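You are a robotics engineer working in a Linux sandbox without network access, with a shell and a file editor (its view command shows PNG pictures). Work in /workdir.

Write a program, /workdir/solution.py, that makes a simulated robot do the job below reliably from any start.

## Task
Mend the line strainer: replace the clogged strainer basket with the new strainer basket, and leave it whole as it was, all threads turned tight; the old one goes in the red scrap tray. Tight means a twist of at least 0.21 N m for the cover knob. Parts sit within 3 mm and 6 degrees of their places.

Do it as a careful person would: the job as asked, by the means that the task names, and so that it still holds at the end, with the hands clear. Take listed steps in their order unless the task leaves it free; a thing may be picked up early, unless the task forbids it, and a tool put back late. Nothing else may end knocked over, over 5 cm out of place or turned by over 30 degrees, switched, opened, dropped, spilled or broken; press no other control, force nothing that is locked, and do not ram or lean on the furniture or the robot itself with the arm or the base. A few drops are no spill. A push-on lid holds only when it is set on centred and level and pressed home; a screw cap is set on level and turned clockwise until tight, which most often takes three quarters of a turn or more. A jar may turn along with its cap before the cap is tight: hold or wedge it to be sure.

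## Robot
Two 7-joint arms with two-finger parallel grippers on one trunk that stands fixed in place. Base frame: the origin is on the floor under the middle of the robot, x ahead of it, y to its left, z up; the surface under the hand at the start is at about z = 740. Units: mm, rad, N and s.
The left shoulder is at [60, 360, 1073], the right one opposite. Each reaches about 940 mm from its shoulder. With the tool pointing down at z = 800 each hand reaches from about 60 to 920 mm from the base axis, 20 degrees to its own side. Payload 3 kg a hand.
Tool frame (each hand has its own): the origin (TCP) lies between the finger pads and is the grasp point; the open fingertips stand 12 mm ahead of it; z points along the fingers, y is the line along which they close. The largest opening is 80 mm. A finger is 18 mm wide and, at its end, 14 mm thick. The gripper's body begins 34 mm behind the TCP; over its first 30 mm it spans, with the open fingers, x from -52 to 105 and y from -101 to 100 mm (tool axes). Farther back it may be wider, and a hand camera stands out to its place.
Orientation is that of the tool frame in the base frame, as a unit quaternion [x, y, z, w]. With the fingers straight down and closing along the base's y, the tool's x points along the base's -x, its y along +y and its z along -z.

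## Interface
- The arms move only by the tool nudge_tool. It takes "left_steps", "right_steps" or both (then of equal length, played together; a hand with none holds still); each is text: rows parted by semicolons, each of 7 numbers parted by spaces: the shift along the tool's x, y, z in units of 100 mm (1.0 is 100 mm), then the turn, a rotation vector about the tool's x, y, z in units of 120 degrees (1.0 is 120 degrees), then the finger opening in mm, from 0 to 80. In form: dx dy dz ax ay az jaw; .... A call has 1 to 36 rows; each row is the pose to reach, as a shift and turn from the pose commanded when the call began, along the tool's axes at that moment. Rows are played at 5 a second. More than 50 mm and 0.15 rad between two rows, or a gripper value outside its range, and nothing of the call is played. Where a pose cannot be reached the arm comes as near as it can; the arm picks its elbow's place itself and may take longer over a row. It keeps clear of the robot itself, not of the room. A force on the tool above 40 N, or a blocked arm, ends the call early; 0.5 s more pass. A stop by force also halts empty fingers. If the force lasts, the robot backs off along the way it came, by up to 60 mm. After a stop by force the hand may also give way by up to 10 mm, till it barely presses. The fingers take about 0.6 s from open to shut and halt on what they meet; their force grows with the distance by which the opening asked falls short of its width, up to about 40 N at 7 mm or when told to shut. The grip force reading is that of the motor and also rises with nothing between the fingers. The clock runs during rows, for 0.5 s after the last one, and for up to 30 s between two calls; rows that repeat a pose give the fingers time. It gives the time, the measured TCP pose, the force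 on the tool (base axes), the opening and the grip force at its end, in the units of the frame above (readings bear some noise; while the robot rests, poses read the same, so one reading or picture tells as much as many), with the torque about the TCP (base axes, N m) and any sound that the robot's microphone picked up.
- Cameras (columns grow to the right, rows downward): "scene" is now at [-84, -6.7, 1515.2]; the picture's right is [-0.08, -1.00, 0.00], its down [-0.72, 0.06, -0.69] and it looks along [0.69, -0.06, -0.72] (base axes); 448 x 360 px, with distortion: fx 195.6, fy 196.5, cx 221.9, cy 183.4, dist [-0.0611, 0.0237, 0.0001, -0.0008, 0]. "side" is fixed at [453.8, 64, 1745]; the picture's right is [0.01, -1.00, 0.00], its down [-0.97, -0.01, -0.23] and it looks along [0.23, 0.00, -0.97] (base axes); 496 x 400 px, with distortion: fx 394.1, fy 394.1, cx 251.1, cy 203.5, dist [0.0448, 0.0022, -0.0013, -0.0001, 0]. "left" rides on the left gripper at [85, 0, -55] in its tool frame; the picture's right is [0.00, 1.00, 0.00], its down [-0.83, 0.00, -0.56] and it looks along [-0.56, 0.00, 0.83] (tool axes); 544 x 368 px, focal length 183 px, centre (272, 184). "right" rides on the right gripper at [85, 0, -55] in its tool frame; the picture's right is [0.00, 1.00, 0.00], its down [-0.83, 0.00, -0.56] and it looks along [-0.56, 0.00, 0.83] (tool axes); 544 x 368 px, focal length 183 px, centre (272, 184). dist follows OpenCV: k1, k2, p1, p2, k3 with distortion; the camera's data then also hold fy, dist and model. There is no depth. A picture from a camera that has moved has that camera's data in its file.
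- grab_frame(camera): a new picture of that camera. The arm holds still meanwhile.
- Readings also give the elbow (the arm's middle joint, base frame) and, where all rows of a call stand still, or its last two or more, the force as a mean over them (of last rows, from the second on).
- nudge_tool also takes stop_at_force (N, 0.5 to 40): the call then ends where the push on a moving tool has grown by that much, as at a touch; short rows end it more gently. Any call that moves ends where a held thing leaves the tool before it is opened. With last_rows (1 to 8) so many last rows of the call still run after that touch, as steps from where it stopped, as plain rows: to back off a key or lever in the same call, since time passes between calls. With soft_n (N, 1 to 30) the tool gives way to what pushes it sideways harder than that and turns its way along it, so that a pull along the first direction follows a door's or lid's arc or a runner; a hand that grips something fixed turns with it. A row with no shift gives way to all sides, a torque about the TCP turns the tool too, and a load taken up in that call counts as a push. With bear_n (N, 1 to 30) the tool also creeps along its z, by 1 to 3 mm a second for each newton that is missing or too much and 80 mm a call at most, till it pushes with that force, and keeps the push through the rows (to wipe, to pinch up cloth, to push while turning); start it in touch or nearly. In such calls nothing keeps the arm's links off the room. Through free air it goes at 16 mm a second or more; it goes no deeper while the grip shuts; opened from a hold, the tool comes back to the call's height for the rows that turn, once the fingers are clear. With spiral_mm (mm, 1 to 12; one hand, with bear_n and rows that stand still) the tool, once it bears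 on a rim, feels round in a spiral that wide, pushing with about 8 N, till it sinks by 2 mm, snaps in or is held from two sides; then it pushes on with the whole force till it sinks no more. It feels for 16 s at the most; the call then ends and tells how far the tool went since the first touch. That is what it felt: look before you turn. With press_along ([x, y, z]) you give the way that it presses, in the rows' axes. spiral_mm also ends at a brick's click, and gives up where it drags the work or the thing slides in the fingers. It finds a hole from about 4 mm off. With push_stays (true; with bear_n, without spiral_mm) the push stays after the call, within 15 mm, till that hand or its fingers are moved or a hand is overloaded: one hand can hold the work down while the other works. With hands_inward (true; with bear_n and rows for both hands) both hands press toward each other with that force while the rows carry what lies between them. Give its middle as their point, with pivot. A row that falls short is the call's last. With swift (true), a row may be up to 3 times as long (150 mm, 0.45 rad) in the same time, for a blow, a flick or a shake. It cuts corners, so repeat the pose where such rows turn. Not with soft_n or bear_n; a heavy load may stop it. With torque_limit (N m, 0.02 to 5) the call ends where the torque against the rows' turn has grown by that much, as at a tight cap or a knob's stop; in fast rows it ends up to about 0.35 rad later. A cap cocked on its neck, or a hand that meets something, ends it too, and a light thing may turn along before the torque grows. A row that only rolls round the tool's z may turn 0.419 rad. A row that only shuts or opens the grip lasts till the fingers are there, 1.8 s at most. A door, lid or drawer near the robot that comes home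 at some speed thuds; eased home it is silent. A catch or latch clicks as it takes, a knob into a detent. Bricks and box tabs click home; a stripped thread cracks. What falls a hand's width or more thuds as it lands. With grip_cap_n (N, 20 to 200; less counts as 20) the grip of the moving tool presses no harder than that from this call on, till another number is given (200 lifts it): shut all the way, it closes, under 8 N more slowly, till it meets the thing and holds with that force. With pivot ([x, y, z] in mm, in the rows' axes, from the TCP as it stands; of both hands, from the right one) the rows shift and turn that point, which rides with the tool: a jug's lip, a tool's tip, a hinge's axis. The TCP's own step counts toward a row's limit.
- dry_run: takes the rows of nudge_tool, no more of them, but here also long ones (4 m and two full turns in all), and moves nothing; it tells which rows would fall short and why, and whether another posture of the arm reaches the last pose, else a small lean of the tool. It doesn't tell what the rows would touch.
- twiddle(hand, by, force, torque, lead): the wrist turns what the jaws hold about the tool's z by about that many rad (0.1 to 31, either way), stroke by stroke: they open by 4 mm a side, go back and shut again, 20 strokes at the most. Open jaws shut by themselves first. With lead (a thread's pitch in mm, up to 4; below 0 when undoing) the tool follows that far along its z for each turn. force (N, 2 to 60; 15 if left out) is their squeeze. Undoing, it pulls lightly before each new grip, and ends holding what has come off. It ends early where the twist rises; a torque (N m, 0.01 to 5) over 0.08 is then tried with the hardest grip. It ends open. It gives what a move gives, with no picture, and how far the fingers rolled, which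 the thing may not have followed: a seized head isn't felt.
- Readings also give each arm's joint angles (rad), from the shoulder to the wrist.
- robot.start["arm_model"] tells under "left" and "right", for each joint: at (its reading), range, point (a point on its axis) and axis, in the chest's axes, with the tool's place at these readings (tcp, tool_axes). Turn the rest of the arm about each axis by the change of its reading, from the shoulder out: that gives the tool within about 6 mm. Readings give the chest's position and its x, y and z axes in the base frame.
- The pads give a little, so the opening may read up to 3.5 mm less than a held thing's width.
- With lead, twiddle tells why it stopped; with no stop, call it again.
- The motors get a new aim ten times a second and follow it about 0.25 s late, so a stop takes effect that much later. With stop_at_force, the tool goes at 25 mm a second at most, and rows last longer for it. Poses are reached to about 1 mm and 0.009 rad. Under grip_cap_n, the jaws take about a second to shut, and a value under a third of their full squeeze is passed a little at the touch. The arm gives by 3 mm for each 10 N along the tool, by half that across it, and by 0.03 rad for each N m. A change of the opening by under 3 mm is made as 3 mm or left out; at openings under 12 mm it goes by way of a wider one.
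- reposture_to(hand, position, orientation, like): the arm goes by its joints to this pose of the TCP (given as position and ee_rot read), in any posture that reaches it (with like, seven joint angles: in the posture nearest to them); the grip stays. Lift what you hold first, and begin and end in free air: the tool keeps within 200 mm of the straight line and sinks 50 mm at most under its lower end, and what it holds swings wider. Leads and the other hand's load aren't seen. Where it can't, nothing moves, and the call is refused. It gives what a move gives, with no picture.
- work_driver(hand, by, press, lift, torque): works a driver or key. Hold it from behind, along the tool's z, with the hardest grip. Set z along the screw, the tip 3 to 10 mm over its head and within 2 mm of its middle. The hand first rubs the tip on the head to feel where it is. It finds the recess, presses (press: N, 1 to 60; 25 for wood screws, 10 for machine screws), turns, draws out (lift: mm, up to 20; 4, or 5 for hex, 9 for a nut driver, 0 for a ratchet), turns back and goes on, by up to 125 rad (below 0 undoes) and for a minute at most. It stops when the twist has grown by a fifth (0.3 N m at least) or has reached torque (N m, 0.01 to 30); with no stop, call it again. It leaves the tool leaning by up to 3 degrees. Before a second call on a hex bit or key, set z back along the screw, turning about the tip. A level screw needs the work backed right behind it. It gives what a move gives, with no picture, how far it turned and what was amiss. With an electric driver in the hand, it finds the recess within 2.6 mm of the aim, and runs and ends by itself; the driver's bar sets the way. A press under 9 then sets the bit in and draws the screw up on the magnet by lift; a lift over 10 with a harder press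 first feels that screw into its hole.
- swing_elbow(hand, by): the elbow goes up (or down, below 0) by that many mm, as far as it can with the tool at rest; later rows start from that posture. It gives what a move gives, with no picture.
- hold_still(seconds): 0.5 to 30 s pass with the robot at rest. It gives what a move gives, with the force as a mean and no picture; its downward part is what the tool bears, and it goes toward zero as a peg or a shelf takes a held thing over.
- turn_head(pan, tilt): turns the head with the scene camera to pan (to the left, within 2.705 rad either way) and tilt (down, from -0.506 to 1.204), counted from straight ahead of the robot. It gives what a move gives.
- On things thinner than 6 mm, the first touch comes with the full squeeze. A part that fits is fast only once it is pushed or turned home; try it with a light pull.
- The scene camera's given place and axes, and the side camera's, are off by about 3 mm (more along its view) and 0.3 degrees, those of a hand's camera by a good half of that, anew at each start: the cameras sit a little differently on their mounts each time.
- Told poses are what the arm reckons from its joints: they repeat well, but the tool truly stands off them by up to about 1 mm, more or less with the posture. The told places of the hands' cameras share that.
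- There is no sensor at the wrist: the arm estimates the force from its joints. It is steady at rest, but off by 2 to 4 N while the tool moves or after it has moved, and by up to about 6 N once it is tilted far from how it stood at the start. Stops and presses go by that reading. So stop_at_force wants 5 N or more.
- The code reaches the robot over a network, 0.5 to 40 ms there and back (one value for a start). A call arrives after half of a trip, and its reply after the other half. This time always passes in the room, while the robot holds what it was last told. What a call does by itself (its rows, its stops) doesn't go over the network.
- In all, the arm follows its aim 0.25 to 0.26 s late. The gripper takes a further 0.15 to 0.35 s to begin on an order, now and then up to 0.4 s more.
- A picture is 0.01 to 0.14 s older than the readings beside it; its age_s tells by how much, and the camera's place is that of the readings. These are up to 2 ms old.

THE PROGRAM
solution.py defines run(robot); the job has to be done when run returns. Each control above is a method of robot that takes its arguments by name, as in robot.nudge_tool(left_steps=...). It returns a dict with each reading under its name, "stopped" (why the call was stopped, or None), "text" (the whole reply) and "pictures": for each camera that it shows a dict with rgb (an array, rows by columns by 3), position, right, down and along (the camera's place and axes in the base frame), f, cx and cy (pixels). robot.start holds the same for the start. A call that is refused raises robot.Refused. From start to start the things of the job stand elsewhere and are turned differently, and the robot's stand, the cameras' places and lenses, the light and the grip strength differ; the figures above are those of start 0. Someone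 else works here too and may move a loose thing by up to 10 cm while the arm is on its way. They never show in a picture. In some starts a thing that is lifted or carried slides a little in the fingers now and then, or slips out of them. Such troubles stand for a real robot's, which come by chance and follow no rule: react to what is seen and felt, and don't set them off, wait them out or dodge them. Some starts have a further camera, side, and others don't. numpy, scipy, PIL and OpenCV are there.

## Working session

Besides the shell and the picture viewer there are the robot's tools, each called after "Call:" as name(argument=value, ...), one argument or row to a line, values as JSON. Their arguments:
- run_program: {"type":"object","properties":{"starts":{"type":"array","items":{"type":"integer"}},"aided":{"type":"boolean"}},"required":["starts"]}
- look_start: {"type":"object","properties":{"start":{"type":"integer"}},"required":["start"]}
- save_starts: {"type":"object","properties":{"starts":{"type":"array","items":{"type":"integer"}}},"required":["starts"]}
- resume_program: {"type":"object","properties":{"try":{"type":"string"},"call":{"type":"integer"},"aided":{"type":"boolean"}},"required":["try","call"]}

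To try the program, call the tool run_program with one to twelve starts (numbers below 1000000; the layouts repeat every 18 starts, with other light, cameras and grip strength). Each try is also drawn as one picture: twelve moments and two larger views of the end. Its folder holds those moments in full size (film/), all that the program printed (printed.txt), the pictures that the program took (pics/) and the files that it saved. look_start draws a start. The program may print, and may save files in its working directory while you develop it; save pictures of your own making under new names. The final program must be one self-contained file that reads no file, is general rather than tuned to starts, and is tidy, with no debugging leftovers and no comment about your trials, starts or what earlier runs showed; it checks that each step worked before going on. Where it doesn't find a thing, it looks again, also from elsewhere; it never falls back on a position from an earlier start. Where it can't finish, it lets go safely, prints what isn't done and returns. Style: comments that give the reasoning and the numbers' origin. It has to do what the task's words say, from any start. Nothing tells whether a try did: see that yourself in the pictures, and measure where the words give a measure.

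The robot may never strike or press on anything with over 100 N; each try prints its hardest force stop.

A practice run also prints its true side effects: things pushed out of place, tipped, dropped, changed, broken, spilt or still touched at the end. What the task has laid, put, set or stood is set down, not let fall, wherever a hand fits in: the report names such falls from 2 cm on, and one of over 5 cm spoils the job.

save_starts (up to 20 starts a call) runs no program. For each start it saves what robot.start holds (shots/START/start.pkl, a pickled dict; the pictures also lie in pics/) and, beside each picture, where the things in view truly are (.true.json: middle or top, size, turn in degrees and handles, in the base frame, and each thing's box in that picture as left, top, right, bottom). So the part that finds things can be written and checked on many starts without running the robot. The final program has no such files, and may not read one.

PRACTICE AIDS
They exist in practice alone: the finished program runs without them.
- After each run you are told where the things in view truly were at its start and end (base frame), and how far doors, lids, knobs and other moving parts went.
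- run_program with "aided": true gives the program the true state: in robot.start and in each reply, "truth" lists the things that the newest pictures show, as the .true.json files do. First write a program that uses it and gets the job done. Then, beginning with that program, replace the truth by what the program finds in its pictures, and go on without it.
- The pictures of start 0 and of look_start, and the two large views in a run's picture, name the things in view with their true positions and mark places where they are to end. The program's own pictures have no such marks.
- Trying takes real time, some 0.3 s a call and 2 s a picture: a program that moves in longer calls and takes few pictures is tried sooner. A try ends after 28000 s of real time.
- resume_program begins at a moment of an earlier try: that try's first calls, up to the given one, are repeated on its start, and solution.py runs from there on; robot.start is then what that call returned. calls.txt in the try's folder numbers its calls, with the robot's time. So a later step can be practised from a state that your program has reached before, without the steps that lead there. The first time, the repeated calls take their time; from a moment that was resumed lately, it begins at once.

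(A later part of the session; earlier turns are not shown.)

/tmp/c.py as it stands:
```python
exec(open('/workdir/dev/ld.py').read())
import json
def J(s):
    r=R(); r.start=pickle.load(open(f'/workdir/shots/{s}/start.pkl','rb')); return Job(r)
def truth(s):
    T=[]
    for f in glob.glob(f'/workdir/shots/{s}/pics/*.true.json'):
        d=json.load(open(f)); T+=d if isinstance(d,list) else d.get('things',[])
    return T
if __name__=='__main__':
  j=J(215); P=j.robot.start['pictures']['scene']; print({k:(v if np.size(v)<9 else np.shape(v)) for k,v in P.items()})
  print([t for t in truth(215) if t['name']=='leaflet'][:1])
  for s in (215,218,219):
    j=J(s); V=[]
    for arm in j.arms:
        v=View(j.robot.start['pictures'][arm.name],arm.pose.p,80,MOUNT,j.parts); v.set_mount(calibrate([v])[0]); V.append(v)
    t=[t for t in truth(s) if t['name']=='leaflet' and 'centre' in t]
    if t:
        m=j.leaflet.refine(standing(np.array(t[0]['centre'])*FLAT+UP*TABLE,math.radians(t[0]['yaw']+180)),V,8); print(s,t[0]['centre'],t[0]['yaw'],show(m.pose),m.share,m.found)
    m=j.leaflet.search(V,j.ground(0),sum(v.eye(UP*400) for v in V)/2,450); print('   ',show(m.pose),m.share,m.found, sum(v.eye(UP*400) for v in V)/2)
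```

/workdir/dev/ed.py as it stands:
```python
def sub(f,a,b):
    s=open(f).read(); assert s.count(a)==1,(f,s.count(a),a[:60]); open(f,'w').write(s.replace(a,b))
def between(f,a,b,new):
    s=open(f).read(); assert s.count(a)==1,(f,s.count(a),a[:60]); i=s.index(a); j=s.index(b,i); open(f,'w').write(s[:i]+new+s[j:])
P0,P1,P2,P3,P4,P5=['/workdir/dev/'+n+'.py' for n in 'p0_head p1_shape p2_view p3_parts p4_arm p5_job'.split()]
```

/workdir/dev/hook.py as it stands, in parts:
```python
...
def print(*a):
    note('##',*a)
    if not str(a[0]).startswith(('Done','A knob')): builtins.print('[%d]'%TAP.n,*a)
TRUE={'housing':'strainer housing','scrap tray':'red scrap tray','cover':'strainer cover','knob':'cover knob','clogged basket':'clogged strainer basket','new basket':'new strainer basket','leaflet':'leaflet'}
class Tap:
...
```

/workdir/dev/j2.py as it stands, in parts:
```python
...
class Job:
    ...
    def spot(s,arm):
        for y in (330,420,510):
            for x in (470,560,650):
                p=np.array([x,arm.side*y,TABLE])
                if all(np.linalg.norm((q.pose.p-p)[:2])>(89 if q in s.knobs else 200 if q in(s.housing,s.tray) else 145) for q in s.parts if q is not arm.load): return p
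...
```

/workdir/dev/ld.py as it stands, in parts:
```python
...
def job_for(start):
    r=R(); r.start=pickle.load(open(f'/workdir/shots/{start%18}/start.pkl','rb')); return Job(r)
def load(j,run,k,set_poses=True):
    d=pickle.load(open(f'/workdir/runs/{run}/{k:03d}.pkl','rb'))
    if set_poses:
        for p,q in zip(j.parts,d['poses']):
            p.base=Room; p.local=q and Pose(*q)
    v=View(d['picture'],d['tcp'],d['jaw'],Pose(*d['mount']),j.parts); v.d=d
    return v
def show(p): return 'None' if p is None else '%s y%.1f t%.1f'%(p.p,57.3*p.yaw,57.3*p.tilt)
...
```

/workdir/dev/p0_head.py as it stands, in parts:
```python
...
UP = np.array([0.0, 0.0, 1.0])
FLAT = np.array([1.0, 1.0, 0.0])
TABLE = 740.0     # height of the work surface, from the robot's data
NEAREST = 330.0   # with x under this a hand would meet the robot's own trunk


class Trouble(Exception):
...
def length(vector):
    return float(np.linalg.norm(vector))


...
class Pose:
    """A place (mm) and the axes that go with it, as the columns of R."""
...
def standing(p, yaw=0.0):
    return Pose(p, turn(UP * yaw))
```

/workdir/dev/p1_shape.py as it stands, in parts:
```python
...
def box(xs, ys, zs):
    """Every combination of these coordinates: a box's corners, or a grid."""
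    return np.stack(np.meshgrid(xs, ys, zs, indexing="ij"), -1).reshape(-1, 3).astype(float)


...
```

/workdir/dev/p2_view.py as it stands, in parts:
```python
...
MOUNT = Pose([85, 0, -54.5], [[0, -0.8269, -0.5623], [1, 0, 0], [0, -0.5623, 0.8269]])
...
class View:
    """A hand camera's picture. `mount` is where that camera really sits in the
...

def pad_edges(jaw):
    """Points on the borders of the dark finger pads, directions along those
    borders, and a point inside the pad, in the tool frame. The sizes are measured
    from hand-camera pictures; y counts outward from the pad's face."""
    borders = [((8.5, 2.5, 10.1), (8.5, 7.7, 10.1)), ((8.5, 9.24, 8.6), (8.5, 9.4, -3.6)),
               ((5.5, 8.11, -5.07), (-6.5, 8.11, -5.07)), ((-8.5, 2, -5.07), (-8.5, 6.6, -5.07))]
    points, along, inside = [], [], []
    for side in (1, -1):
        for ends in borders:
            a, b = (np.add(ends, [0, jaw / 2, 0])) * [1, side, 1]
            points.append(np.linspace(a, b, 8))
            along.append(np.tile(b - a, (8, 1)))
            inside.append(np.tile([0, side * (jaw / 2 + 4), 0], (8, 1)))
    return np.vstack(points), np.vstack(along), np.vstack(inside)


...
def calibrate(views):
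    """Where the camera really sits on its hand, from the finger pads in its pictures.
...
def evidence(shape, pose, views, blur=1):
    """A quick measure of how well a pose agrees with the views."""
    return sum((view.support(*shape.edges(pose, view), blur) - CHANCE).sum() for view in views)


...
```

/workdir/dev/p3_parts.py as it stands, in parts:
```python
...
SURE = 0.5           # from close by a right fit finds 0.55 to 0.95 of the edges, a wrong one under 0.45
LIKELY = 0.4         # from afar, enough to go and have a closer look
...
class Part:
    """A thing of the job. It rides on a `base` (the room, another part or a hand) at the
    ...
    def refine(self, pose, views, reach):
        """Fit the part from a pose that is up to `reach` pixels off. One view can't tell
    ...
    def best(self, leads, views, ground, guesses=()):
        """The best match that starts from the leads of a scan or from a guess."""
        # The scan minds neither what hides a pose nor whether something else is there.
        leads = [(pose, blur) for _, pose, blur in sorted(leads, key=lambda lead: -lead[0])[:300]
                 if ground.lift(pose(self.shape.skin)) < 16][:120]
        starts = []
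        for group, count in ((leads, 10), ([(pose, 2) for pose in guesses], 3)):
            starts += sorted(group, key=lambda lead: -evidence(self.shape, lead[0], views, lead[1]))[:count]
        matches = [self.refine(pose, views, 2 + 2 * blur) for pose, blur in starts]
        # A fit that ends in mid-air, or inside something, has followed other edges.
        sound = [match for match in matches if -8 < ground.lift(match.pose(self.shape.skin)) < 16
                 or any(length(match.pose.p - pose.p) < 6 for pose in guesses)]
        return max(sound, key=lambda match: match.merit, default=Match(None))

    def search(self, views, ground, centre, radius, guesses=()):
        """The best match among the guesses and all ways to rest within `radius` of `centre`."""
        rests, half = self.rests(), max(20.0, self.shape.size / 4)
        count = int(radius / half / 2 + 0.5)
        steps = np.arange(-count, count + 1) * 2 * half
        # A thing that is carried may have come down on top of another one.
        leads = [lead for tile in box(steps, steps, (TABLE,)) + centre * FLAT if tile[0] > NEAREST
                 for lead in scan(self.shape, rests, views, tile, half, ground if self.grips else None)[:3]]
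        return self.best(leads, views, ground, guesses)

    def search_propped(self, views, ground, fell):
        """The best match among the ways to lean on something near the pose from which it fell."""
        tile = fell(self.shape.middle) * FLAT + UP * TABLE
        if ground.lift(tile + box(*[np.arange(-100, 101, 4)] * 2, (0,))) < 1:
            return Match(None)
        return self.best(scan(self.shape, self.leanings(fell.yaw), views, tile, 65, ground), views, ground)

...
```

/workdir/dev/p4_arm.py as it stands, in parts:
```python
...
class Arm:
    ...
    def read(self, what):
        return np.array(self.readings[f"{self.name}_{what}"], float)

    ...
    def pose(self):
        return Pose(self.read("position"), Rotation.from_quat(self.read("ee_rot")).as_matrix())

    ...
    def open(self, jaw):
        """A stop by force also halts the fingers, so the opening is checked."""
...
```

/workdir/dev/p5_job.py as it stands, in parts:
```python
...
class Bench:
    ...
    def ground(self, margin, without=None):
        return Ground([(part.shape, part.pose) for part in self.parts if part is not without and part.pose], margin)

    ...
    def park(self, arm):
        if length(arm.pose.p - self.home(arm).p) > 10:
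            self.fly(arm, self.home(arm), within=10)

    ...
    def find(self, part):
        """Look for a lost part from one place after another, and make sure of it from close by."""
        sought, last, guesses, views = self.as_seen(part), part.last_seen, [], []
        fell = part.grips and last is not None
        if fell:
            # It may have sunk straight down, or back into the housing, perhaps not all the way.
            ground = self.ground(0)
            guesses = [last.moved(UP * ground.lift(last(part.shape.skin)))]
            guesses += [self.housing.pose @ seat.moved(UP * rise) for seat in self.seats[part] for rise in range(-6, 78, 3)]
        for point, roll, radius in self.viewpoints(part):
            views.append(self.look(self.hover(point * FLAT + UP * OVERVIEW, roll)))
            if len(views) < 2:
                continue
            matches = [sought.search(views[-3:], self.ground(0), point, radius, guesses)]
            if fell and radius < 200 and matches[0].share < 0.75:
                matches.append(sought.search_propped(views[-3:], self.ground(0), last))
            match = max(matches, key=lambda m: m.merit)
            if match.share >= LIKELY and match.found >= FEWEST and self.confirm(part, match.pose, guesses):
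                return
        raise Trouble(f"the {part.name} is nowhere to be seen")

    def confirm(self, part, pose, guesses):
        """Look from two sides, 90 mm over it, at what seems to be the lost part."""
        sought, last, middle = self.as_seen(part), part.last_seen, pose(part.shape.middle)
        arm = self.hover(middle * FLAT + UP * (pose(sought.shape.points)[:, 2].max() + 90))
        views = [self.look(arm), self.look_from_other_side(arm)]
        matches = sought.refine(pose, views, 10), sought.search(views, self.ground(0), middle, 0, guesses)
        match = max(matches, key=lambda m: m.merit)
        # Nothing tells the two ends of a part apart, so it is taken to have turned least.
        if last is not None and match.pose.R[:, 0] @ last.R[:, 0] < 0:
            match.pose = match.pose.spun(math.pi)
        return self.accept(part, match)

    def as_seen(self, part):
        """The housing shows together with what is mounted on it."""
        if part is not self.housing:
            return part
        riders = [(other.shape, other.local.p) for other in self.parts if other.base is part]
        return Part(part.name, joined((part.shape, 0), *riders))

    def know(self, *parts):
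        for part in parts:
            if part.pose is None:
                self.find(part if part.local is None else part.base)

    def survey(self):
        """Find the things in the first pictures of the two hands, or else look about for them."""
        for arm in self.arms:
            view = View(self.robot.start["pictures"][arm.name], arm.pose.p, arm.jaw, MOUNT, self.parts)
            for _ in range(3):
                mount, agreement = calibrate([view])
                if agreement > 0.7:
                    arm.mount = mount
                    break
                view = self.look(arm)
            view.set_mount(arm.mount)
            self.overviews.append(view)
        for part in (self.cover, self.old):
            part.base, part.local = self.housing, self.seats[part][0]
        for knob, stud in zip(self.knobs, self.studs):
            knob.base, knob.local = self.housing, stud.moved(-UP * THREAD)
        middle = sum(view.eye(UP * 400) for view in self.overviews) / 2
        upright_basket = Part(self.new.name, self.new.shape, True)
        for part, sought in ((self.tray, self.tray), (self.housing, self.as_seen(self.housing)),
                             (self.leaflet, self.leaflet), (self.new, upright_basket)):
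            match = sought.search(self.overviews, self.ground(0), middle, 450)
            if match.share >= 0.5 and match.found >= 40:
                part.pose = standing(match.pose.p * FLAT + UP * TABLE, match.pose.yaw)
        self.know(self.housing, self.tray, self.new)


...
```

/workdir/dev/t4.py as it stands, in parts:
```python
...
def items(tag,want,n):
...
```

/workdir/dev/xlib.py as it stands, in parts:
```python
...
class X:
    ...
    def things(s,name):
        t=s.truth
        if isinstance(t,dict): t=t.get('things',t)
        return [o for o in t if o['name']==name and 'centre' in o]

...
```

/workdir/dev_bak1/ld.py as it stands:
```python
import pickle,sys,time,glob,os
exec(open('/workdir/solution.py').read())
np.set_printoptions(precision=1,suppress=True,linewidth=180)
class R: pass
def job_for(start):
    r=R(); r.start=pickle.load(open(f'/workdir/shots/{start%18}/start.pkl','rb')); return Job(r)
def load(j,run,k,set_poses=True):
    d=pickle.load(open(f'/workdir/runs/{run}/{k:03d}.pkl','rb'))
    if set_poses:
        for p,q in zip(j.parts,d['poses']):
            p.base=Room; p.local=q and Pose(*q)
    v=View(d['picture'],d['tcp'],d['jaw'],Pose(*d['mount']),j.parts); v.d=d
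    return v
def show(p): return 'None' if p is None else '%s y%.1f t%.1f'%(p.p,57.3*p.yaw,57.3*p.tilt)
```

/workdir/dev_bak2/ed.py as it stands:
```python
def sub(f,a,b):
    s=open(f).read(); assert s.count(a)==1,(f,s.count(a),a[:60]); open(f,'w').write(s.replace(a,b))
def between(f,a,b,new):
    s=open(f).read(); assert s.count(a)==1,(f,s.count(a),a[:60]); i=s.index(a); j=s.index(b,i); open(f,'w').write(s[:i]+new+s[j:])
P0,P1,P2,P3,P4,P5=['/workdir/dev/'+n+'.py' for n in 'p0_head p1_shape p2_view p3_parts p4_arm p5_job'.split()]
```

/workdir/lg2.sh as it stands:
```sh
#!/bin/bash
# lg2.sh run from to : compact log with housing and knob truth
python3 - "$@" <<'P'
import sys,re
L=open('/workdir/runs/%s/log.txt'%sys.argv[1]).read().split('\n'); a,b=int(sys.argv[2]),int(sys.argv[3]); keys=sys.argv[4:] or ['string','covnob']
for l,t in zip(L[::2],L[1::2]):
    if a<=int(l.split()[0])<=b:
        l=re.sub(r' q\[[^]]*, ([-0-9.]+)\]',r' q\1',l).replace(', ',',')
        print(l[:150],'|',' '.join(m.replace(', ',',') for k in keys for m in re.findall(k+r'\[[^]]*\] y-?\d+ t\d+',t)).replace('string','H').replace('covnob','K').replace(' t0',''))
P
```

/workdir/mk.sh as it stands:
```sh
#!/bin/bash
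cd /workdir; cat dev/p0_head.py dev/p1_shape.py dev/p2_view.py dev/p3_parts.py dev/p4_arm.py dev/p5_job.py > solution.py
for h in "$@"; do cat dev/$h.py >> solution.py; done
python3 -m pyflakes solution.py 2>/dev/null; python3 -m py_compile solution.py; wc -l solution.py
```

View /workdir/v/a.png

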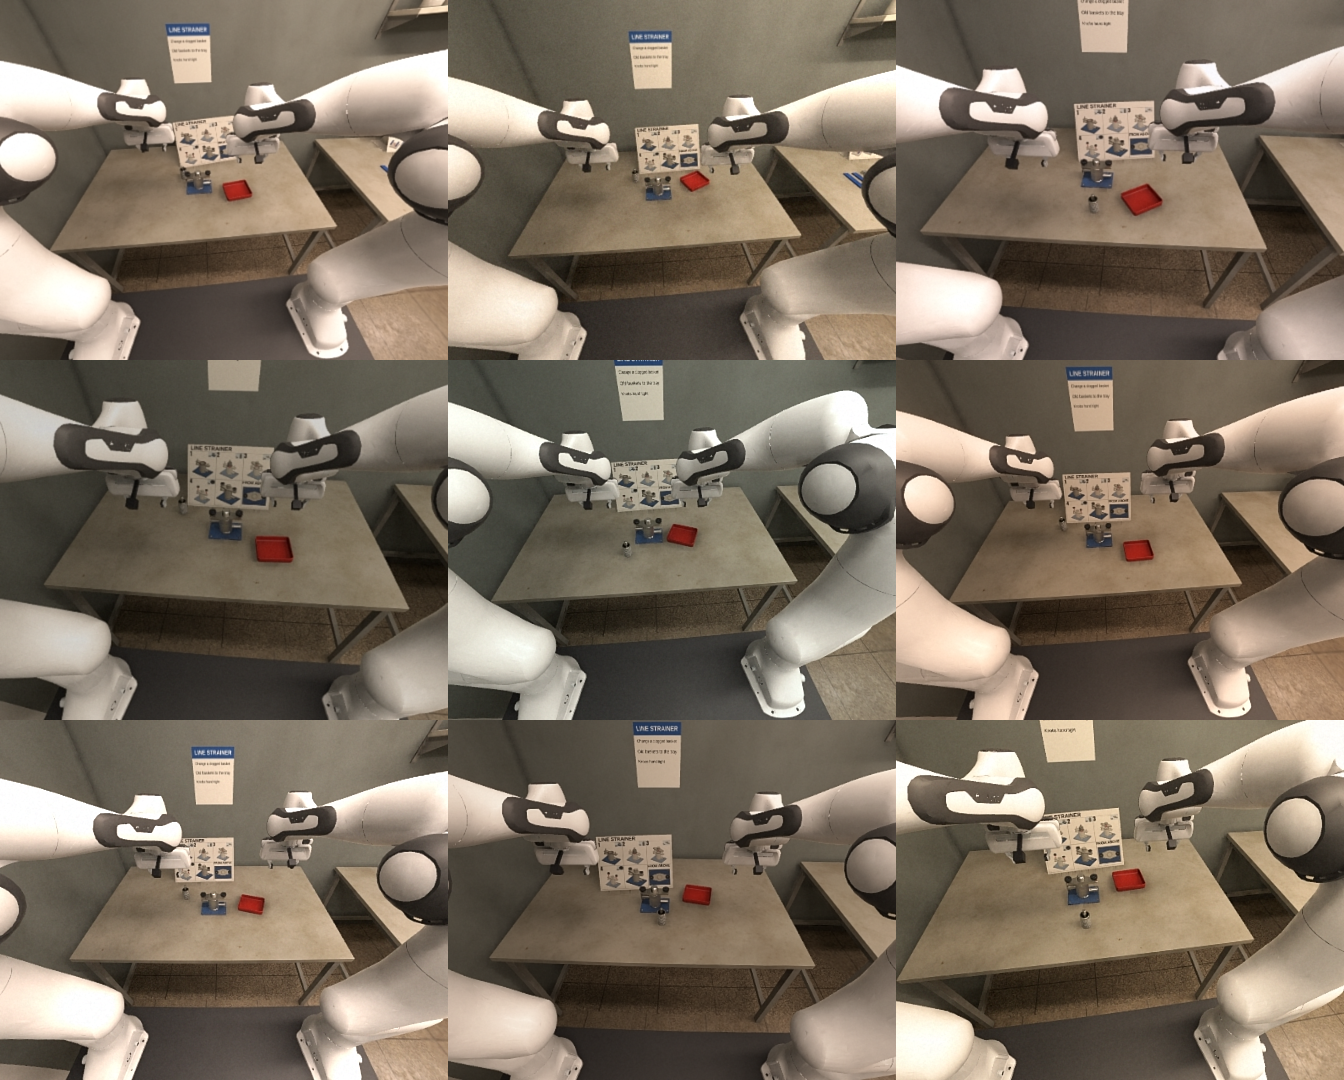

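```bash
cd /workdir && cp -r dev dev_bak3 && python3 - <<'E'
import pickle,glob
S=set()
for f in glob.glob('shots/*/start.pkl'):
    d=pickle.load(open(f,'rb'))
    for n,p in d['pictures'].items(): S.add((n,p.get('model'),tuple(p.get('dist',())),p['rgb'].shape))
for s in sorted(S,key=str): print(s)
E
python3 - <<'E'
exec(open('/workdir/dev/ed.py').read())
sub(P2,'''def pad_edges(jaw):''','''class HeadView(View):
    """The head camera's picture with its distortion taken out; too coarse for any but large things."""

    def __init__(self, picture, things):
        lens, plain = (np.array([[picture["f"], 0, picture["cx"] - 0.5], [0, fy, picture["cy"] - 0.5], [0, 0, 1]])
                       for fy in (picture.get("fy", picture["f"]), picture["f"]))
        rgb = cv2.undistort(np.asarray(picture["rgb"]), lens, picture.get("dist"), None, plain)
        super().__init__({**picture, "rgb": rgb}, picture["position"], 0, Pose([0, 0, 0], MOUNT.R), things)

    def set_mount(self, mount):
        self.eye = self.tool @ mount
        self.own = np.ones(self.rgb.shape[:2], np.uint8)
        self.own[4:-4, 4:-4] = 0


def pad_edges(jaw):''')
E
./mk.sh; cat > /tmp/lf.py <<'E'
__name__='x'
exec(open('/tmp/c.py').read())
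for s in sys.argv[1:]:
    j=J(s); V=[]
    for arm in j.arms:
        v=View(j.robot.start['pictures'][arm.name],arm.pose.p,80,MOUNT,j.parts); v.set_mount(calibrate([v])[0]); V.append(v)
    H=HeadView(j.robot.start['pictures']['scene'],j.parts)
    t=[t for t in truth(s) if t['name']=='leaflet' and 'centre' in t]
    mid=sum(v.eye(UP*400) for v in V)/2
    out=[s,'T %d,%d y%d'%(*t[0]['centre'][:2],t[0]['yaw']) if t else 'T?']
    for W in ([H],V+[H]):
        t0=time.time(); m=j.leaflet.search(W,j.ground(0),mid,450)
        out.append('None' if m.pose is None else '%d,%d y%d s%.2f f%d %.0fs'%(*m.pose.p[:2],57.3*m.pose.yaw,m.share,m.found,time.time()-t0))
    print(*out,sep=' | ',flush=True)
E
(python3 /tmp/lf.py 0 1 2 3 4 5 6 7 8 9 10 11 12 13 14 15 16 17 > /tmp/o1 & python3 /tmp/lf.py 211 212 215 218 219 293 311 329 347 365 300 301 302 303 304 305 306 307 308 309 > /tmp/o2; wait); cat /tmp/o1 /tmp/o2
```

```text
('left', None, (), (368, 544, 3))
('right', None, (), (368, 544, 3))
('scene', 'radial', (np.float64(-0.0611), np.float64(0.0237), np.float64(0.0001), np.float64(-0.0008), np.float64(0.0)), (360, 448, 3))
('side', 'radial', (np.float64(0.0448), np.float64(0.0022), np.float64(-0.0013), np.float64(-0.0001), np.float64(0.0)), (400, 496, 3))
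1466 solution.py
0 | T? | 447,486 y0 s0.71 f34 1s | 1077,48 y93 s0.63 f143 2s
1 | T? | 521,517 y0 s0.68 f36 0s | 1000,4 y88 s0.68 f164 2s
2 | T? | 1040,79 y100 s0.64 f61 1s | 1042,77 y98 s0.69 f183 1s
3 | T? | 991,46 y89 s0.68 f51 0s | 999,50 y89 s0.63 f202 2s
4 | T? | 432,495 y0 s0.72 f36 1s | 992,164 y83 s0.55 f136 2s
5 | T? | 433,486 y0 s0.72 f34 0s | 1053,-13 y100 s0.64 f146 2s
6 | T? | 472,489 y0 s0.71 f36 0s | 1016,182 y98 s0.63 f182 2s
7 | T? | 1162,61 y94 s0.65 f42 1s | 1108,51 y97 s0.69 f148 1s
8 | T? | 1100,128 y92 s0.66 f44 0s | 1097,126 y92 s0.60 f165 1s
9 | T 945,192 y-78 | 448,489 y0 s0.74 f40 1s | 951,194 y101 s0.65 f195 2s
10 | T? | 472,501 y0 s0.71 f27 0s | 1061,144 y86 s0.57 f123 1s
11 | T? | 501,481 y0 s0.73 f38 0s | 970,70 y108 s0.49 f154 2s
12 | T? | 1006,229 y96 s0.58 f49 0s | 1006,227 y95 s0.69 f179 2s
13 | T? | 501,455 y0 s0.70 f35 1s | 1022,62 y97 s0.61 f169 2s
14 | T? | 945,62 y92 s0.57 f54 1s | 952,66 y93 s0.57 f146 1s
15 | T? | 1062,137 y102 s0.61 f51 1s | 1065,131 y102 s0.67 f170 2s
16 | T? | 1029,33 y94 s0.64 f58 1s | 1026,32 y94 s0.69 f202 2s
17 | T? | 1022,-77 y94 s0.67 f54 0s | 1030,-81 y93 s0.62 f185 2s
211 | T? | 1024,60 y98 s0.77 f60 1s | 1016,63 y97 s0.55 f210 2s
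212 | T 943,65 y-87 | 996,63 y96 s0.44 f33 0s | 945,66 y93 s0.52 f176 2s
215 | T? | 1021,-83 y93 s0.71 f50 0s | 1028,-80 y94 s0.67 f165 2s
218 | T? | 1076,87 y98 s0.60 f52 0s | 1038,77 y97 s0.60 f128 1s
219 | T? | 402,487 y0 s0.70 f39 1s | 1002,48 y89 s0.55 f139 1s
293 | T? | 1069,-16 y101 s0.65 f58 1s | 1055,-15 y99 s0.50 f146 2s
311 | T? | 546,482 y0 s0.73 f37 0s | 1053,-16 y100 s0.57 f122 2s
329 | T? | 396,-433 y179 s0.81 f46 0s | 1055,-15 y100 s0.57 f121 2s
347 | T? | 1055,-13 y100 s0.75 f51 0s | 1057,-16 y100 s0.76 f149 2s
365 | T? | 1079,-11 y100 s0.68 f46 0s | 1055,-16 y99 s0.51 f131 1s
300 | T? | 464,530 y0 s0.71 f32 0s | 1008,225 y95 s0.50 f143 1s
301 | T? | 485,456 y0 s0.72 f43 1s | 1039,66 y97 s0.54 f126 2s
302 | T? | 995,78 y93 s0.55 f48 0s | 953,66 y94 s0.45 f133 2s
303 | T? | 426,453 y0 s0.75 f41 1s | 1067,128 y102 s0.55 f164 1s
304 | T? | 422,484 y0 s0.73 f35 0s | 1024,34 y94 s0.77 f204 2s
305 | T? | 1029,-83 y93 s0.69 f63 0s | 1034,-81 y93 s0.58 f138 2s
306 | T? | 1073,48 y93 s0.62 f52 1s | 1077,46 y91 s0.65 f120 1s
307 | T? | 981,-3 y86 s0.67 f48 1s | 1001,5 y88 s0.64 f176 1s
308 | T? | 1032,77 y98 s0.61 f45 0s | 1042,80 y98 s0.55 f162 1s
309 | T? | 995,50 y88 s0.65 f61 0s | 1001,52 y89 s0.55 f181 1s
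```

```bash
cd /workdir && python3 - <<'E'
exec(open('/workdir/dev/ed.py').read())
between(P5,'''        middle = sum(view.eye(UP * 400) for view in self.overviews) / 2
''','''        self.know(self.housing, self.tray, self.new)''','''        self.spot(self.tray, self.tray, self.overviews)
        self.spot(self.housing, self.as_seen(self.housing), self.overviews)
        # The leaflet is only in the way, so the job can do without one. The fingers and
        # the arms hide much of it, so it takes all cameras, and perhaps the arms parked.
        head = HeadView(self.robot.start["pictures"]["scene"], self.parts)
        if not self.spot(self.leaflet, self.leaflet, [head, *self.overviews], LIKELY):
            for arm in self.arms:
                self.park(arm)
            head = HeadView(self.robot.grab_frame(camera="scene")["pictures"]["scene"], self.parts)
            self.spot(self.leaflet, self.leaflet, [head, *self.overviews, *map(self.look, self.arms)], LIKELY)
        self.spot(self.new, Part(self.new.name, self.new.shape, True), self.overviews)
''')
sub(P5,'''    def survey(self):''','''    def spot(self, part, sought, views, least=SURE):
        """Look all over the table for a thing that stands upright; tells whether it was found."""
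        middle = sum(view.eye(UP * 400) for view in self.overviews) / 2
        match = sought.search(views, self.ground(0), middle, 450)
        if match.share >= least and match.found >= 40:
            part.pose = standing(match.pose.p * FLAT + UP * TABLE, match.pose.yaw)
        return part.pose is not None

    def survey(self):''')
between(P3,'''        starts = []
        for group, count in''','''        matches = [self.refine(pose, views, 2 + 2 * blur)''','''        starts = sorted(((pose, 2) for pose in guesses), key=promise)[:3]
        # One spot full of edges mustn't use up all fits: three at the most start within 20 mm.
        middles = []
        for pose, blur in sorted(leads, key=promise):
            middle = pose(self.shape.middle)
            if len(middles) < 15 and sum(length(middle - other) < 20 for other in middles) < 3:
                middles.append(middle)
                starts.append((pose, blur))
''')
sub(P3,'''        """The best match that starts from the leads of a scan or from a guess."""
''','''        """The best match that starts from the leads of a scan or from a guess."""
        def promise(lead):
            return -evidence(self.shape, lead[0], views, lead[1])

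''')
E
./mk.sh; cat > /tmp/b2.py <<'E'
exec(open('/workdir/dev/ld.py').read())
j=job_for(218); V=[load(j,'032_start218',k) for k in (16,17)]
j.leaflet.pose=standing([1040,78,740],math.radians(98))
last=standing([769.3,45.6,880.6],math.radians(89.6)); c=j.cover; g=j.ground(0)
t=time.time(); m=c.search_propped(V,g,last); print(show(m.pose),m.share,m.found,m.merit,m.pose(c.shape.middle),time.time()-t)
t=time.time(); m=c.search(V,g,last.p,140); print(show(m.pose),m.share,m.found,m.merit,m.pose(c.shape.middle),time.time()-t)
E
python3 /tmp/b2.py; grep -v '^.*accept' runs/032_start218/out.txt | sed -n 1,200p | cut -c1-170 | tail -32
```

```text
1486 solution.py
[779.  -11.4 750.5] y66.4 t20.8 0.7051282051282052 275 151.0 [783.8 -15.1 766.3] 15.067037343978882
[596.  -91.6 776.2] y113.5 t133.5 0.43609022556390975 116 2.799999999999997 [606.7 -85.6 764.5] 14.327346801757812
[191 t705] ## Trying again: no hand can take the cover where it lies
[197 t726]   search cover pic 34 s0.50 f93 [1028.2 -110.5  772.5] y28.2 t115.7 err [ 252.4 -108.3   -0.8] truetilt 20 8s
[201 t747]   search cover pic 36 s0.64 f77 [1067.1 -104.   770.4] y21.9 t107.6 err [ 289.6 -103.7   -0.7] truetilt 20 1s
[201 t747] ## Trying again: no hand can take the cover where it lies
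[207 t767]   search cover pic 38 s0.49 f141 [960.9  37.3 766.7] y84.3 t116.4 err [192.   50.2  -6.9] truetilt 20 8s
[212 t794]   search cover pic 40 s0.51 f58 [983.   45.4 772.7] y106.1 t148.1 err [206.5  65.2  -7.7] truetilt 20 2s
[212 t794] ## Trying again: no hand can take the cover where it lies
[218 t816]   search cover pic 42 s0.43 f173 [769.5 149.9 827.1] y92.9 t0.0 err [-14.5 164.9  78. ] truetilt 20 10s
[222 t837]   search cover pic 44 s0.52 f44 [982.2  46.9 771.3] y108.8 t148.2 err [204.8  67.9  -9.1] truetilt 20 2s
[222 t837] ## Trying again: no hand can take the cover where it lies
[228 t859]   search cover pic 46 s0.44 f39 [1070.   -88.4  769.5] y142.1 t116.0 err [295.4 -61.4  -3.9] truetilt 20 10s
[233 t889]   search cover pic 48 s0.58 f66 [1086.7  -99.4  761.7] y20.1 t108.9 err [308.7 -99.3  -9.8] truetilt 20 1s
[233 t889] ## Trying again: no hand can take the cover where it lies
[239 t910]   search cover pic 50 s0.49 f144 [958.6  38.2 770.1] y86.7 t116.0 err [189.8  52.3  -3.3] truetilt 20 7s
[244 t935]   search cover pic 52 s0.50 f56 [981.2  46.2 774.1] y106.8 t147.2 err [204.9  66.2  -6.1] truetilt 20 1s
[248 t950]   search cover pic 53 s0.47 f139 [964.6  47.7 767.5] y83.3 t116.0 err [195.7  61.   -5.9] truetilt 20 25s
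[253 t990]   search cover pic 55 s0.46 f50 [980.1  45.9 774.9] y107.0 t147.7 err [203.6  65.9  -5.4] truetilt 20 2s
[255 t998]   search cover pic 56 s0.36 f130 [771.  145.9 836.5] y91.4 t0.0 err [-13.  160.9  87.4] truetilt 20 42s
[257 t1034]   search cover pic 57 s0.53 f42 [931.2 120.3 772.3] y88.1 t170.9 err [149.2 137.  -10.5] truetilt 20 44s
[261 t1077]   search cover pic 59 s0.27 f10 [1088.2  -95.   769.3] y23.6 t108.9 err [311.  -94.5  -2.2] truetilt 20 2s
[263 t1086]   search cover pic 60 s0.51 f71 [1046.8 -160.   768.8] y161.1 t116.0 err [ 267.8 -130.6   -4.7] truetilt 20 57s
[268 t1132]   search cover pic 62 s0.51 f65 [1069.1  -98.4  768.6] y23.7 t107.8 err [292.8 -97.5  -2.6] truetilt 20 2s
[268 t1132] ## Trying again: no hand can take the cover where it lies
[274 t1153]   search cover pic 64 s0.45 f129 [961.1  37.3 768.6] y84.6 t116.5 err [192.1  50.3  -4.9] truetilt 20 10s
[279 t1181]   search cover pic 66 s0.48 f57 [977.7  47.8 776.8] y107.9 t147.9 err [201.   68.1  -3.6] truetilt 20 2s
[283 t1196]   search cover pic 67 s0.45 f129 [961.1  37.3 768.6] y84.6 t116.5 err [192.1  50.3  -4.9] truetilt 20 31s
[288 t1242]   search cover pic 69 s0.51 f58 [983.   45.7 772.9] y106.9 t148.2 err [206.5  65.6  -7.5] truetilt 20 2s
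[288 t1242] ## Trying again: no hand can take the cover where it lies
[294 t1264]   search cover pic 71 s0.41 f195 [769.2 150.2 830. ] y91.6 t0.0 err [-14.8 165.2  81. ] truetilt 20 12s
[298 t1288]   search cover pic 73 s0.51 f42 [982.   46.5 770.8] y109.5 t145.8 err [205.1  67.9  -9.2] truetilt 20 2s
[298 t1288] ## Trying again: no hand can take the cover where it lies
[298 t1288] ## Giving up: it didn't work in 10 tries. Not done: take off the cover; put the clogged basket in the scrap tray; put the new basket in the housing; put the c
```

```bash
cd /workdir && python3 - <<'E'
exec(open('/workdir/dev/ed.py').read())
sub(P5,'''        fell = part.grips and last is not None
        if fell:
            # It may have sunk straight down, or back into the housing, perhaps not all the way.
            ground = self.ground(0)
''','''        ground = self.ground(0, self.leaflet)   # nothing comes to rest on the leaflet's steep face
        fell = part.grips and last is not None
        if fell:
            # It may have sunk straight down, or back into the housing, perhaps not all the way.
''')
sub(P5,"sought.search(views[-3:], self.ground(0), point, radius, guesses)","sought.search(views[-3:], ground, point, radius, guesses)")
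sub(P5,"sought.search_propped(views[-3:], self.ground(0), last)","sought.search_propped(views[-3:], ground, last)")
sub(P5,"self.confirm(part, match.pose, guesses)","self.confirm(part, match.pose, ground, guesses)")
sub(P5,"def confirm(self, part, pose, guesses):","def confirm(self, part, pose, ground, guesses):")
sub(P5,"sought.search(views, self.ground(0), middle, 0, guesses)","sought.search(views, ground, middle, 0, guesses)")
sub(P3,'''        # A thing that is carried may have come down on top of another one.
        leads = [lead for tile in box(steps, steps, (TABLE,)) + centre * FLAT if tile[0] > NEAREST
''','''        # A thing that is carried counts only within reach, and may have come down on top of another one.
        leads = [lead for tile in box(steps, steps, (TABLE,)) + centre * FLAT
                 if NEAREST < tile[0] < (FARTHEST if self.grips else math.inf)
''')
sub(P0,'''NEAREST = 330.0   # with x under this a hand would meet the robot's own trunk
''','''NEAREST = 330.0   # with x under this a hand would meet the robot's own trunk
FARTHEST = 1000.0   # shoulders at x = 60, and 940 mm of reach
''')
E
./mk.sh; cat > /tmp/sv.py <<'E'
__name__='x'
exec(open('/tmp/c.py').read())
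for s in sys.argv[1:]:
    j=J(s); j.know=lambda *a:None
    t=time.time()
    try: j.survey()
    except Exception as e: print(s,'EXC',repr(e)[:60])
    T=truth(s)
    def e(p,n):
        c=[t for t in T if t['name']==n and 'centre' in t]
        return '' if not c or p.pose is None else ' e%.0f'%length((p.pose.p-c[0]['centre'])*FLAT)
    print(s,'%.0fs'%(time.time()-t),*[p.name[:4]+' '+('None' if p.pose is None else '%d,%d y%d'%(*p.pose.p[:2],57.3*p.pose.yaw))+e(p,n) for p,n in ((j.housing,'strainer housing'),(j.tray,'red scrap tray'),(j.leaflet,'leaflet'),(j.new,'new strainer basket'))],sep=' | ',flush=True)
E
(python3 /tmp/sv.py 0 1 2 3 4 5 6 7 8 9 10 11 12 13 14 15 16 17 > /tmp/o1 & python3 /tmp/sv.py 211 212 215 218 219 293 311 329 347 365 300 301 302 303 304 305 306 307 308 309 > /tmp/o2; wait); cat /tmp/o1 /tmp/o2
```

```text
1488 solution.py
Still running in the background as job /tmp/bash_jobs.1000/f4182ae70cac (pid 6736).
```

```bash
cat /tmp/o1 /tmp/o2 | sed 's/hous //;s/scra //;s/leaf //;s/new  //'
```

```text
0 | 37s | 721,49 y89 e2 | 704,-139 y68 e2 | 1077,48 y93 | 596,157 y0 e2
1 | 42s | 720,100 y90 e0 | 610,-143 y62 e0 | 1000,4 y88 | 540,129 y0 e0
2 | 43s | 770,148 y89 e2 | 641,-66 y120 e2 | 1041,77 y98 | 576,141 y0 e1
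3 | 38s | 720,49 y90 e1 | 614,-164 y92 e1 | 999,50 y89 | 843,271 y0 e1
4 | 40s | 720,49 y89 e1 | 719,-185 y61 e3 | 991,163 y82 | 626,179 y0 e2
5 | 37s | 720,50 y89 e1 | 661,-173 y98 e1 | 1053,-13 y100 | 820,144 y0 e1
6 | 33s | 718,50 y90 e1 | 760,-144 y118 e1 | 1016,182 y98 | 662,291 y0 e2
7 | 31s | 770,49 y89 e1 | 836,-141 y97 e2 | 1108,51 y97 | 908,155 y0 e2
8 | 32s | 721,50 y89 e1 | 745,-184 y74 e1 | 1097,126 y92 | 822,229 y0 e1
9 | 35s | 721,49 y89 e2 | 718,-183 y84 e1 | 951,194 y101 e7 | 580,139 y0 e2
10 | 35s | 718,47 y89 e2 | 630,-167 y94 e2 | 1061,144 y86 | 701,270 y0 e3
11 | 29s | 719,49 y90 e1 | 706,-135 y84 e1 | 969,71 y108 | 587,52 y0 e0
12 | 31s | 771,98 y89 | 853,-132 y79 e3 | 1006,227 y95 | 649,55 y0 e4
13 | 31s | 771,0 y90 e2 | 763,-236 y55 e3 | 1022,62 y97 | 824,191 y0 e2
14 | 32s | 722,149 y89 e3 | 689,-66 y62 e3 | 951,64 y93 | 680,277 y0 e2
15 | 28s | 719,0 y89 e1 | 715,-205 y108 e1 | 1065,131 y102 | 617,9 y0 e1
16 | 31s | 720,49 y89 e1 | 794,-184 y94 e1 | 1026,32 y94 | 537,42 y0 e1
17 | 28s | 721,0 y90 e1 | 804,-234 y117 e0 | 1030,-81 y93 | 850,139 y0 e1
211 | 36s | 769,0 y90 e0 | 762,-235 y55 e2 | 1016,63 y97 | 820,192 y0 e3
212 | 40s | 719,147 y89 e2 | 686,-64 y63 e3 | 945,66 y93 e3 | 679,276 y0 e3
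215 | 38s | 720,-1 y90 e2 | 801,-233 y117 e2 | 1028,-80 y94 | 849,138 y0 e2
218 | 36s | 769,148 y92 e1 | 639,-65 y120 e3 | 1039,77 y97 | 574,139 y0 e3
219 | 40s | 721,48 y90 e2 | 615,-165 y92 e2 | 1002,48 y89 | 846,270 y0 e4
293 | 37s | 720,50 y89 e1 | 661,-173 y98 e1 | 1055,-15 y99 | 821,144 y0 e1
311 | 36s | 719,49 y90 e1 | 660,-174 y98 e2 | 1053,-16 y100 | 819,142 y0 e1
329 | 32s | 720,49 y90 e1 | 661,-174 y98 e1 | 1055,-15 y100 | 820,143 y0 e1
347 | 31s | 721,49 y89 e1 | 661,-174 y98 e1 | 1057,-16 y100 | 820,143 y0 e1
365 | 31s | 720,50 y90 e1 | 662,-173 y99 e1 | 1055,-16 y99 | 821,144 y0 e2
300 | 34s | 770,99 y89 e0 | 854,-130 y79 e1 | 1008,226 y95 | 649,58 y0 e0
301 | 38s | 771,0 y90 e2 | 763,-235 y55 e2 | 1039,66 y97 | 821,193 y0 e1
302 | 29s | 720,150 y90 e1 | 691,-63 y63 e3 | 953,66 y93 | 681,277 y0 e2
303 | 32s | 720,0 y89 e0 | 717,-205 y107 e0 | 1067,128 y102 | 618,10 y0 e1
304 | 34s | 719,49 y90 e1 | 792,-183 y94 e2 | 1024,34 y94 | 536,42 y0 e1
305 | 27s | 723,0 y91 e4 | 807,-237 y118 | 1034,-81 y93 | 852,139 y0 e2
306 | 29s | 722,50 y90 e3 | 706,-138 y68 e2 | 1077,46 y91 | 596,159 y0 e2
307 | 33s | 720,99 y90 e1 | 610,-142 y62 e1 | 1001,5 y88 | 540,129 y0 e1
308 | 31s | 770,151 y89 | 641,-63 y120 e2 | 1041,80 y98 | 576,143 y0 e2
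309 | 28s | 722,49 y90 e2 | 612,-165 y92 e1 | 1001,52 y89 | 845,271 y0 e3
```

```bash
cd /workdir && cat dev/drop.py; ./mk.sh hook drop
```

```text
# ===== injected drops =====
import random,zlib
DROP={'rows':None,'n':0,'rng':None}
_rd=Carrier.reach_down
def rd(job,arm,hand):
    if DROP['rng'] is None: DROP['rng']=random.Random(zlib.crc32(np.asarray(TAP.start['pictures']['left']['rgb']).tobytes())+SEED)
    r=DROP['rng']; DROP['rows']=r.randint(6,34) if DROP['n']<MOST and r.random()<CHANCE else None
    return _rd(job,arm,hand)
Carrier.reach_down=rd
_play=Arm.play
def play(arm,rows,**feel):
    if arm.load is not None and DROP['rows'] is not None:
        k=DROP['rows']
        if len(rows)>k:
            DROP['rows']=None; DROP['n']+=1
            if k: _play(arm,rows[:k],**feel)
            print('INJECTED DROP',arm.load.name,show(arm.load.pose))
            arm.robot.nudge_tool(**{arm.name+'_steps':'0 0 0 0 0 0 %d'%(arm.load.width+8)})
            return _play(arm,[STILL]*2)
        DROP['rows']-=len(rows)
    return _play(arm,rows,**feel)
Arm.play=play
SEED,MOST,CHANCE=2,3,0.4
1577 solution.py
```

Call:
run_program(
  starts=[218,215,219,5],
  aided=true,
)

```text
start 218: the program ran to its end; ended at 946 s after 468 calls; force stops 0; side effects: none; picture: runs/034_start218/film.png
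truly, at the start (base frame, mm): new strainer basket middle [577.0, 142.0, 789.0], turned 175.0 degrees; strainer cover middle [770.0, 150.0, 853.0], turned -90.0 degrees; cover knob middle [770.0, 208.0, 852.0], turned -90.0 degrees; cover knob middle [770.0, 92.0, 852.0], turned -90.0 degrees; red scrap tray top [642.0, -65.0, 744.0], turned -59.0 degrees; red scrap tray middle [642.0, -65.0, 755.0], turned -59.0 degrees; strainer housing middle [770.0, 150.0, 799.0], turned -90.0 degrees
truly, at the end (base frame, mm): new strainer basket middle [769.0, 150.0, 811.0], turned -170.0 degrees; strainer cover middle [770.0, 149.0, 853.0], turned -91.0 degrees; cover knob middle [770.0, 208.0, 852.0], turned -17.0 degrees; cover knob middle [769.0, 92.0, 852.0], turned -31.0 degrees; clogged strainer basket middle [642.0, -64.0, 793.0], turned -105.0 degrees; red scrap tray top [642.0, -65.0, 744.0], turned -59.0 degrees
[142] INJECTED DROP cover [709.5 200.8 853.2] y90.1 t0.1
[144] Trying again: the cover slipped out of the fingers
[228] INJECTED DROP knob [769.7  39.2 861. ] y127.1 t0.6
[230] Trying again: the knob slipped out of the fingers

start 215: the program ran to its end; ended at 893 s after 303 calls; force stops 0; side effects: none; picture: runs/034_start215/film.png
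truly, at the start (base frame, mm): new strainer basket middle [850.0, 140.0, 789.0], turned 130.0 degrees; strainer cover middle [720.0, 0.0, 853.0], turned -90.0 degrees; cover knob middle [720.0, 58.0, 852.0], turned -90.0 degrees; cover knob middle [720.0, -58.0, 852.0], turned -90.0 degrees; red scrap tray top [804.0, -234.0, 744.0], turned -62.0 degrees; strainer housing middle [720.0, 0.0, 799.0], turned -90.0 degrees; red scrap tray middle [804.0, -234.0, 755.0], turned -62.0 degrees
truly, at the end (base frame, mm): new strainer basket middle [840.0, 76.0, 761.0], turned 90.0 degrees; strainer cover middle [559.0, -1.0, 757.0], turned -90.0 degrees; cover knob middle [719.0, 219.0, 749.0], turned 44.0 degrees; cover knob middle [531.0, -399.0, 749.0], turned 112.0 degrees; clogged strainer basket middle [802.0, -235.0, 793.0], turned -108.0 degrees; red scrap tray top [804.0, -234.0, 744.0], turned -62.0 degrees
[133] INJECTED DROP knob [707.9 -81.9 878.4] y86.0 t0.1
[135] Trying again: the knob slipped out of the fingers
[210] Trying again: the new basket slipped out of the fingers
[221] Trying again: no hand can take the new basket where it lies
[231] Trying again: no hand can take the new basket where it lies
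[241] Trying again: no hand can take the new basket where it lies
[251] Trying again: no hand can take the new basket where it lies
[261] Trying again: no hand can take the new basket where it lies
[271] Trying again: no hand can take the new basket where it lies
[281] Trying again: no hand can take the new basket where it lies
[291] Trying again: no hand can take the new basket where it lies
[301] Trying again: no hand can take the new basket where it lies
[301] Giving up: it didn't work in 10 tries. Not done: put the new basket in the housing; put the cover back; screw the second knob tight; screw the first knob tight; see that the clogged basket is still in the tray.

start 219: the program ran to its end; ended at 832 s after 444 calls; force stops 0; side effects: none; picture: runs/034_start219/film.png
truly, at the start (base frame, mm): new strainer basket middle [843.0, 272.0, 789.0], turned 7.0 degrees; strainer cover middle [720.0, 50.0, 853.0], turned -90.0 degrees; cover knob middle [720.0, 108.0, 852.0], turned -90.0 degrees; cover knob middle [720.0, -8.0, 852.0], turned -90.0 degrees; red scrap tray top [614.0, -164.0, 744.0], turned -87.0 degrees; red scrap tray middle [614.0, -164.0, 755.0], turned -87.0 degrees; strainer housing middle [720.0, 50.0, 799.0], turned -90.0 degrees
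truly, at the end (base frame, mm): new strainer basket middle [720.0, 50.0, 811.0], turned -23.0 degrees; strainer cover middle [721.0, 49.0, 853.0], turned -90.0 degrees; cover knob middle [721.0, 107.0, 852.0], turned 31.0 degrees; cover knob middle [720.0, -9.0, 852.0], turned -23.0 degrees; clogged strainer basket middle [614.0, -164.0, 793.0], turned -102.0 degrees; red scrap tray top [614.0, -164.0, 744.0], turned -87.0 degrees; red scrap tray middle [614.0, -164.0, 755.0], turned -87.0 degrees
[72] INJECTED DROP knob [720.  190.  739.5] y63.1 t0.2

start 5: the program ran to its end; ended at 775 s after 276 calls; force stops 0; side effects: none; picture: runs/034_start5/film.png
truly, at the start (base frame, mm): new strainer basket middle [820.0, 144.0, 789.0], turned -73.0 degrees; strainer cover middle [720.0, 50.0, 853.0], turned -90.0 degrees; cover knob middle [720.0, 108.0, 852.0], turned -90.0 degrees; cover knob middle [720.0, -8.0, 852.0], turned -90.0 degrees; red scrap tray top [662.0, -173.0, 744.0], turned -81.0 degrees; strainer housing middle [720.0, 50.0, 799.0], turned -90.0 degrees; red scrap tray middle [662.0, -173.0, 755.0], turned -81.0 degrees
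truly, at the end (base frame, mm): new strainer basket middle [901.0, -12.0, 761.0], turned -42.0 degrees; strainer cover middle [580.0, 150.0, 757.0], turned -90.0 degrees; cover knob middle [720.0, 190.0, 749.0], turned -15.0 degrees; cover knob middle [601.0, -10.0, 749.0], turned 26.0 degrees; clogged strainer basket middle [659.0, -174.0, 793.0], turned -96.0 degrees; red scrap tray top [662.0, -173.0, 744.0], turned -81.0 degrees; red scrap tray middle [662.0, -173.0, 755.0], turned -81.0 degrees
[176] INJECTED DROP new basket [747.2  75.3 857.2] y-10.7 t0.4
[178] Trying again: the new basket slipped out of the fingers
[192] Trying again: no hand can take the new basket where it lies
[204] Trying again: no hand can take the new basket where it lies
[214] Trying again: no hand can take the new basket where it lies
[224] Trying again: no hand can take the new basket where it lies
[234] Trying again: no hand can take the new basket where it lies
[244] Trying again: no hand can take the new basket where it lies
[254] Trying again: no hand can take the new basket where it lies
[264] Trying again: no hand can take the new basket where it lies
[274] Trying again: no hand can take the new basket where it lies
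[274] Giving up: it didn't work in 10 tries. Not done: put the new basket in the housing; put the cover back; screw the second knob tight; screw the first knob tight; see that the clogged basket is still in the tray.
```

```bash
cd /workdir && ./mk.sh >/dev/null; grep -n "slipped" -B6 -A8 runs/034_start215/out.txt | sed -n 17,34p | cut -c1-170; grep "accept new" runs/034_start5/out.txt | tail -2 | cut -c1-170; ./lg2.sh 034_start215 203 212 newket; ls runs/034_start215 | tail -8; ls runs/034_start5/*.pkl | tail -2
```

```text
46-[194 t465]   accept scrap tray pic 25 True s0.86 f147 [ 802.  -234.6  740. ] y117.8 t0.0 err [-2.  -0.6 -0.5] truetilt 0
47-[196 t468]   let go clogged basket off [-0.4 -0.7  0.5] F [-1.   3.   2.2]
48-[199 t470]   accept clogged basket pic 26 True s0.77 f157 [ 801.7 -235.4  744. ] y72.8 t0.0 err [-0.3 -0.4  0.7] truetilt 0
49-[199 t470] ## Done: put the clogged basket in the scrap tray
50-[199 t470]  route new basket left lean 10->10 roll 0.0->-0.0 h 91.0 to [719.2  -0.7 762. ] y-14.7 t0.0 0.7s
51-[203 t481]   accept new basket pic 27 True s0.75 f166 [850.9 139.3 740. ] y0.0 t0.0 err [ 0.9 -0.7  0.7] truetilt 0
52:[210 t492] ## Trying again: the new basket slipped out of the fingers
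53-[217 t504]   search new basket pic 29 s0.71 f157 [791.2  75.2 761.3] y90.4 t90.0 err [ 0.9 -0.4  0.3] truetilt 90 9s
54-[221 t534]   search new basket pic 31 s0.71 f237 [790.9  75.3 762.5] y90.2 t90.0 err [ 0.6 -0.5  1.5] truetilt 90 1s
55-[221 t534]   accept new basket pic 31 True s0.71 f240 [790.9  75.1 761.9] y-89.5 t89.4 err [ 0.6 -0.5  1.4] truetilt 90
56-[221 t534] ## Trying again: no hand can take the new basket where it lies
57-[227 t554]   search new basket pic 33 s0.69 f146 [862.4  76.2 761.4] y-88.8 t90.0 err [-27.3  -0.9   0.4] truetilt 90 8s
58-[231 t578]   search new basket pic 35 s0.77 f263 [790.9  75.3 761.6] y-89.6 t89.4 err [ 0.6 -0.5  1.1] truetilt 90 1s
59-[231 t578]   accept new basket pic 35 True s0.77 f263 [790.9  75.3 761.6] y-89.6 t89.4 err [ 0.6 -0.5  1.1] truetilt 90
60-[231 t578] ## Trying again: no hand can take the new basket where it lies
[264 t725]   accept new basket pic 54 True s0.75 f139 [867.8 -50.3 761.1] y-40.8 t90.0 err [-0.8 -0.7  0.1] truetilt 90
[274 t764]   accept new basket pic 58 True s0.72 f132 [867.6 -50.2 761.5] y-40.9 t90.0 err [-0.8 -0.7  0.5] truetilt 90
204 t482.6 l r3  p[846.0,140.5,864.5] F[0.8,-0.7,-0.3] T[-0.01,-0.07,0.03] w33.9 q0.04  | newket[850,140,789] y130
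205 t484.7 l r8 stop=6.0 p[850.2,139.8,830.9] F[0.4,-0.5,1.9] T[-0.01,-0.06,0.03] w33.9 q0.04  | newket[850,140,789] y130
206 t485.8 l r3  p[851.5,138.5,831.4] F[0.3,0.0,1.1] T[-0.09,-0.11,0.08] w33.9 q0.05  | newket[850,140,789] y130
207 t486.9 l r3  p[850.8,139.9,830.9] F[0.1,-0.6,1.3] T[0.0,-0.09,0.13] w33.9 q0.05  | newket[850,140,789] y130
208 t488.1 l r1  p[850.8,139.8,830.9] F[0.2,-0.7,1.3] T[-0.04,-0.07,0.13] w13.3 q0.04  | newket[850,140,790] y131
209 t489.4 l r4 stop=12.0 p[850.7,139.6,843.8] F[1.2,-0.6,-0.7] T[0.02,0.02,0.02] w13.3 q0.04  | newket[850,141,802] y131
210 t491.5 l r17  p[768.0,50.5,871.6] F[1.0,-1.3,-0.8] T[0.03,-0.09,0.07] w0.0 q0.05 stopped in row 8 (left hand): the held thing left the tool; the c | newket[840,76,761] y91 t90
211 t493.2 l r6  p[768.1,50.6,930.2] F[0.3,-0.8,0.0] T[0.07,-0.18,0.15] w0.0 q0.04  | newket[840,76,761] y90 t90
calls.txt
film
film.png
log.txt
out.txt
pics
printed.txt
solution.py
runs/034_start5/057.pkl
runs/034_start5/058.pkl
```

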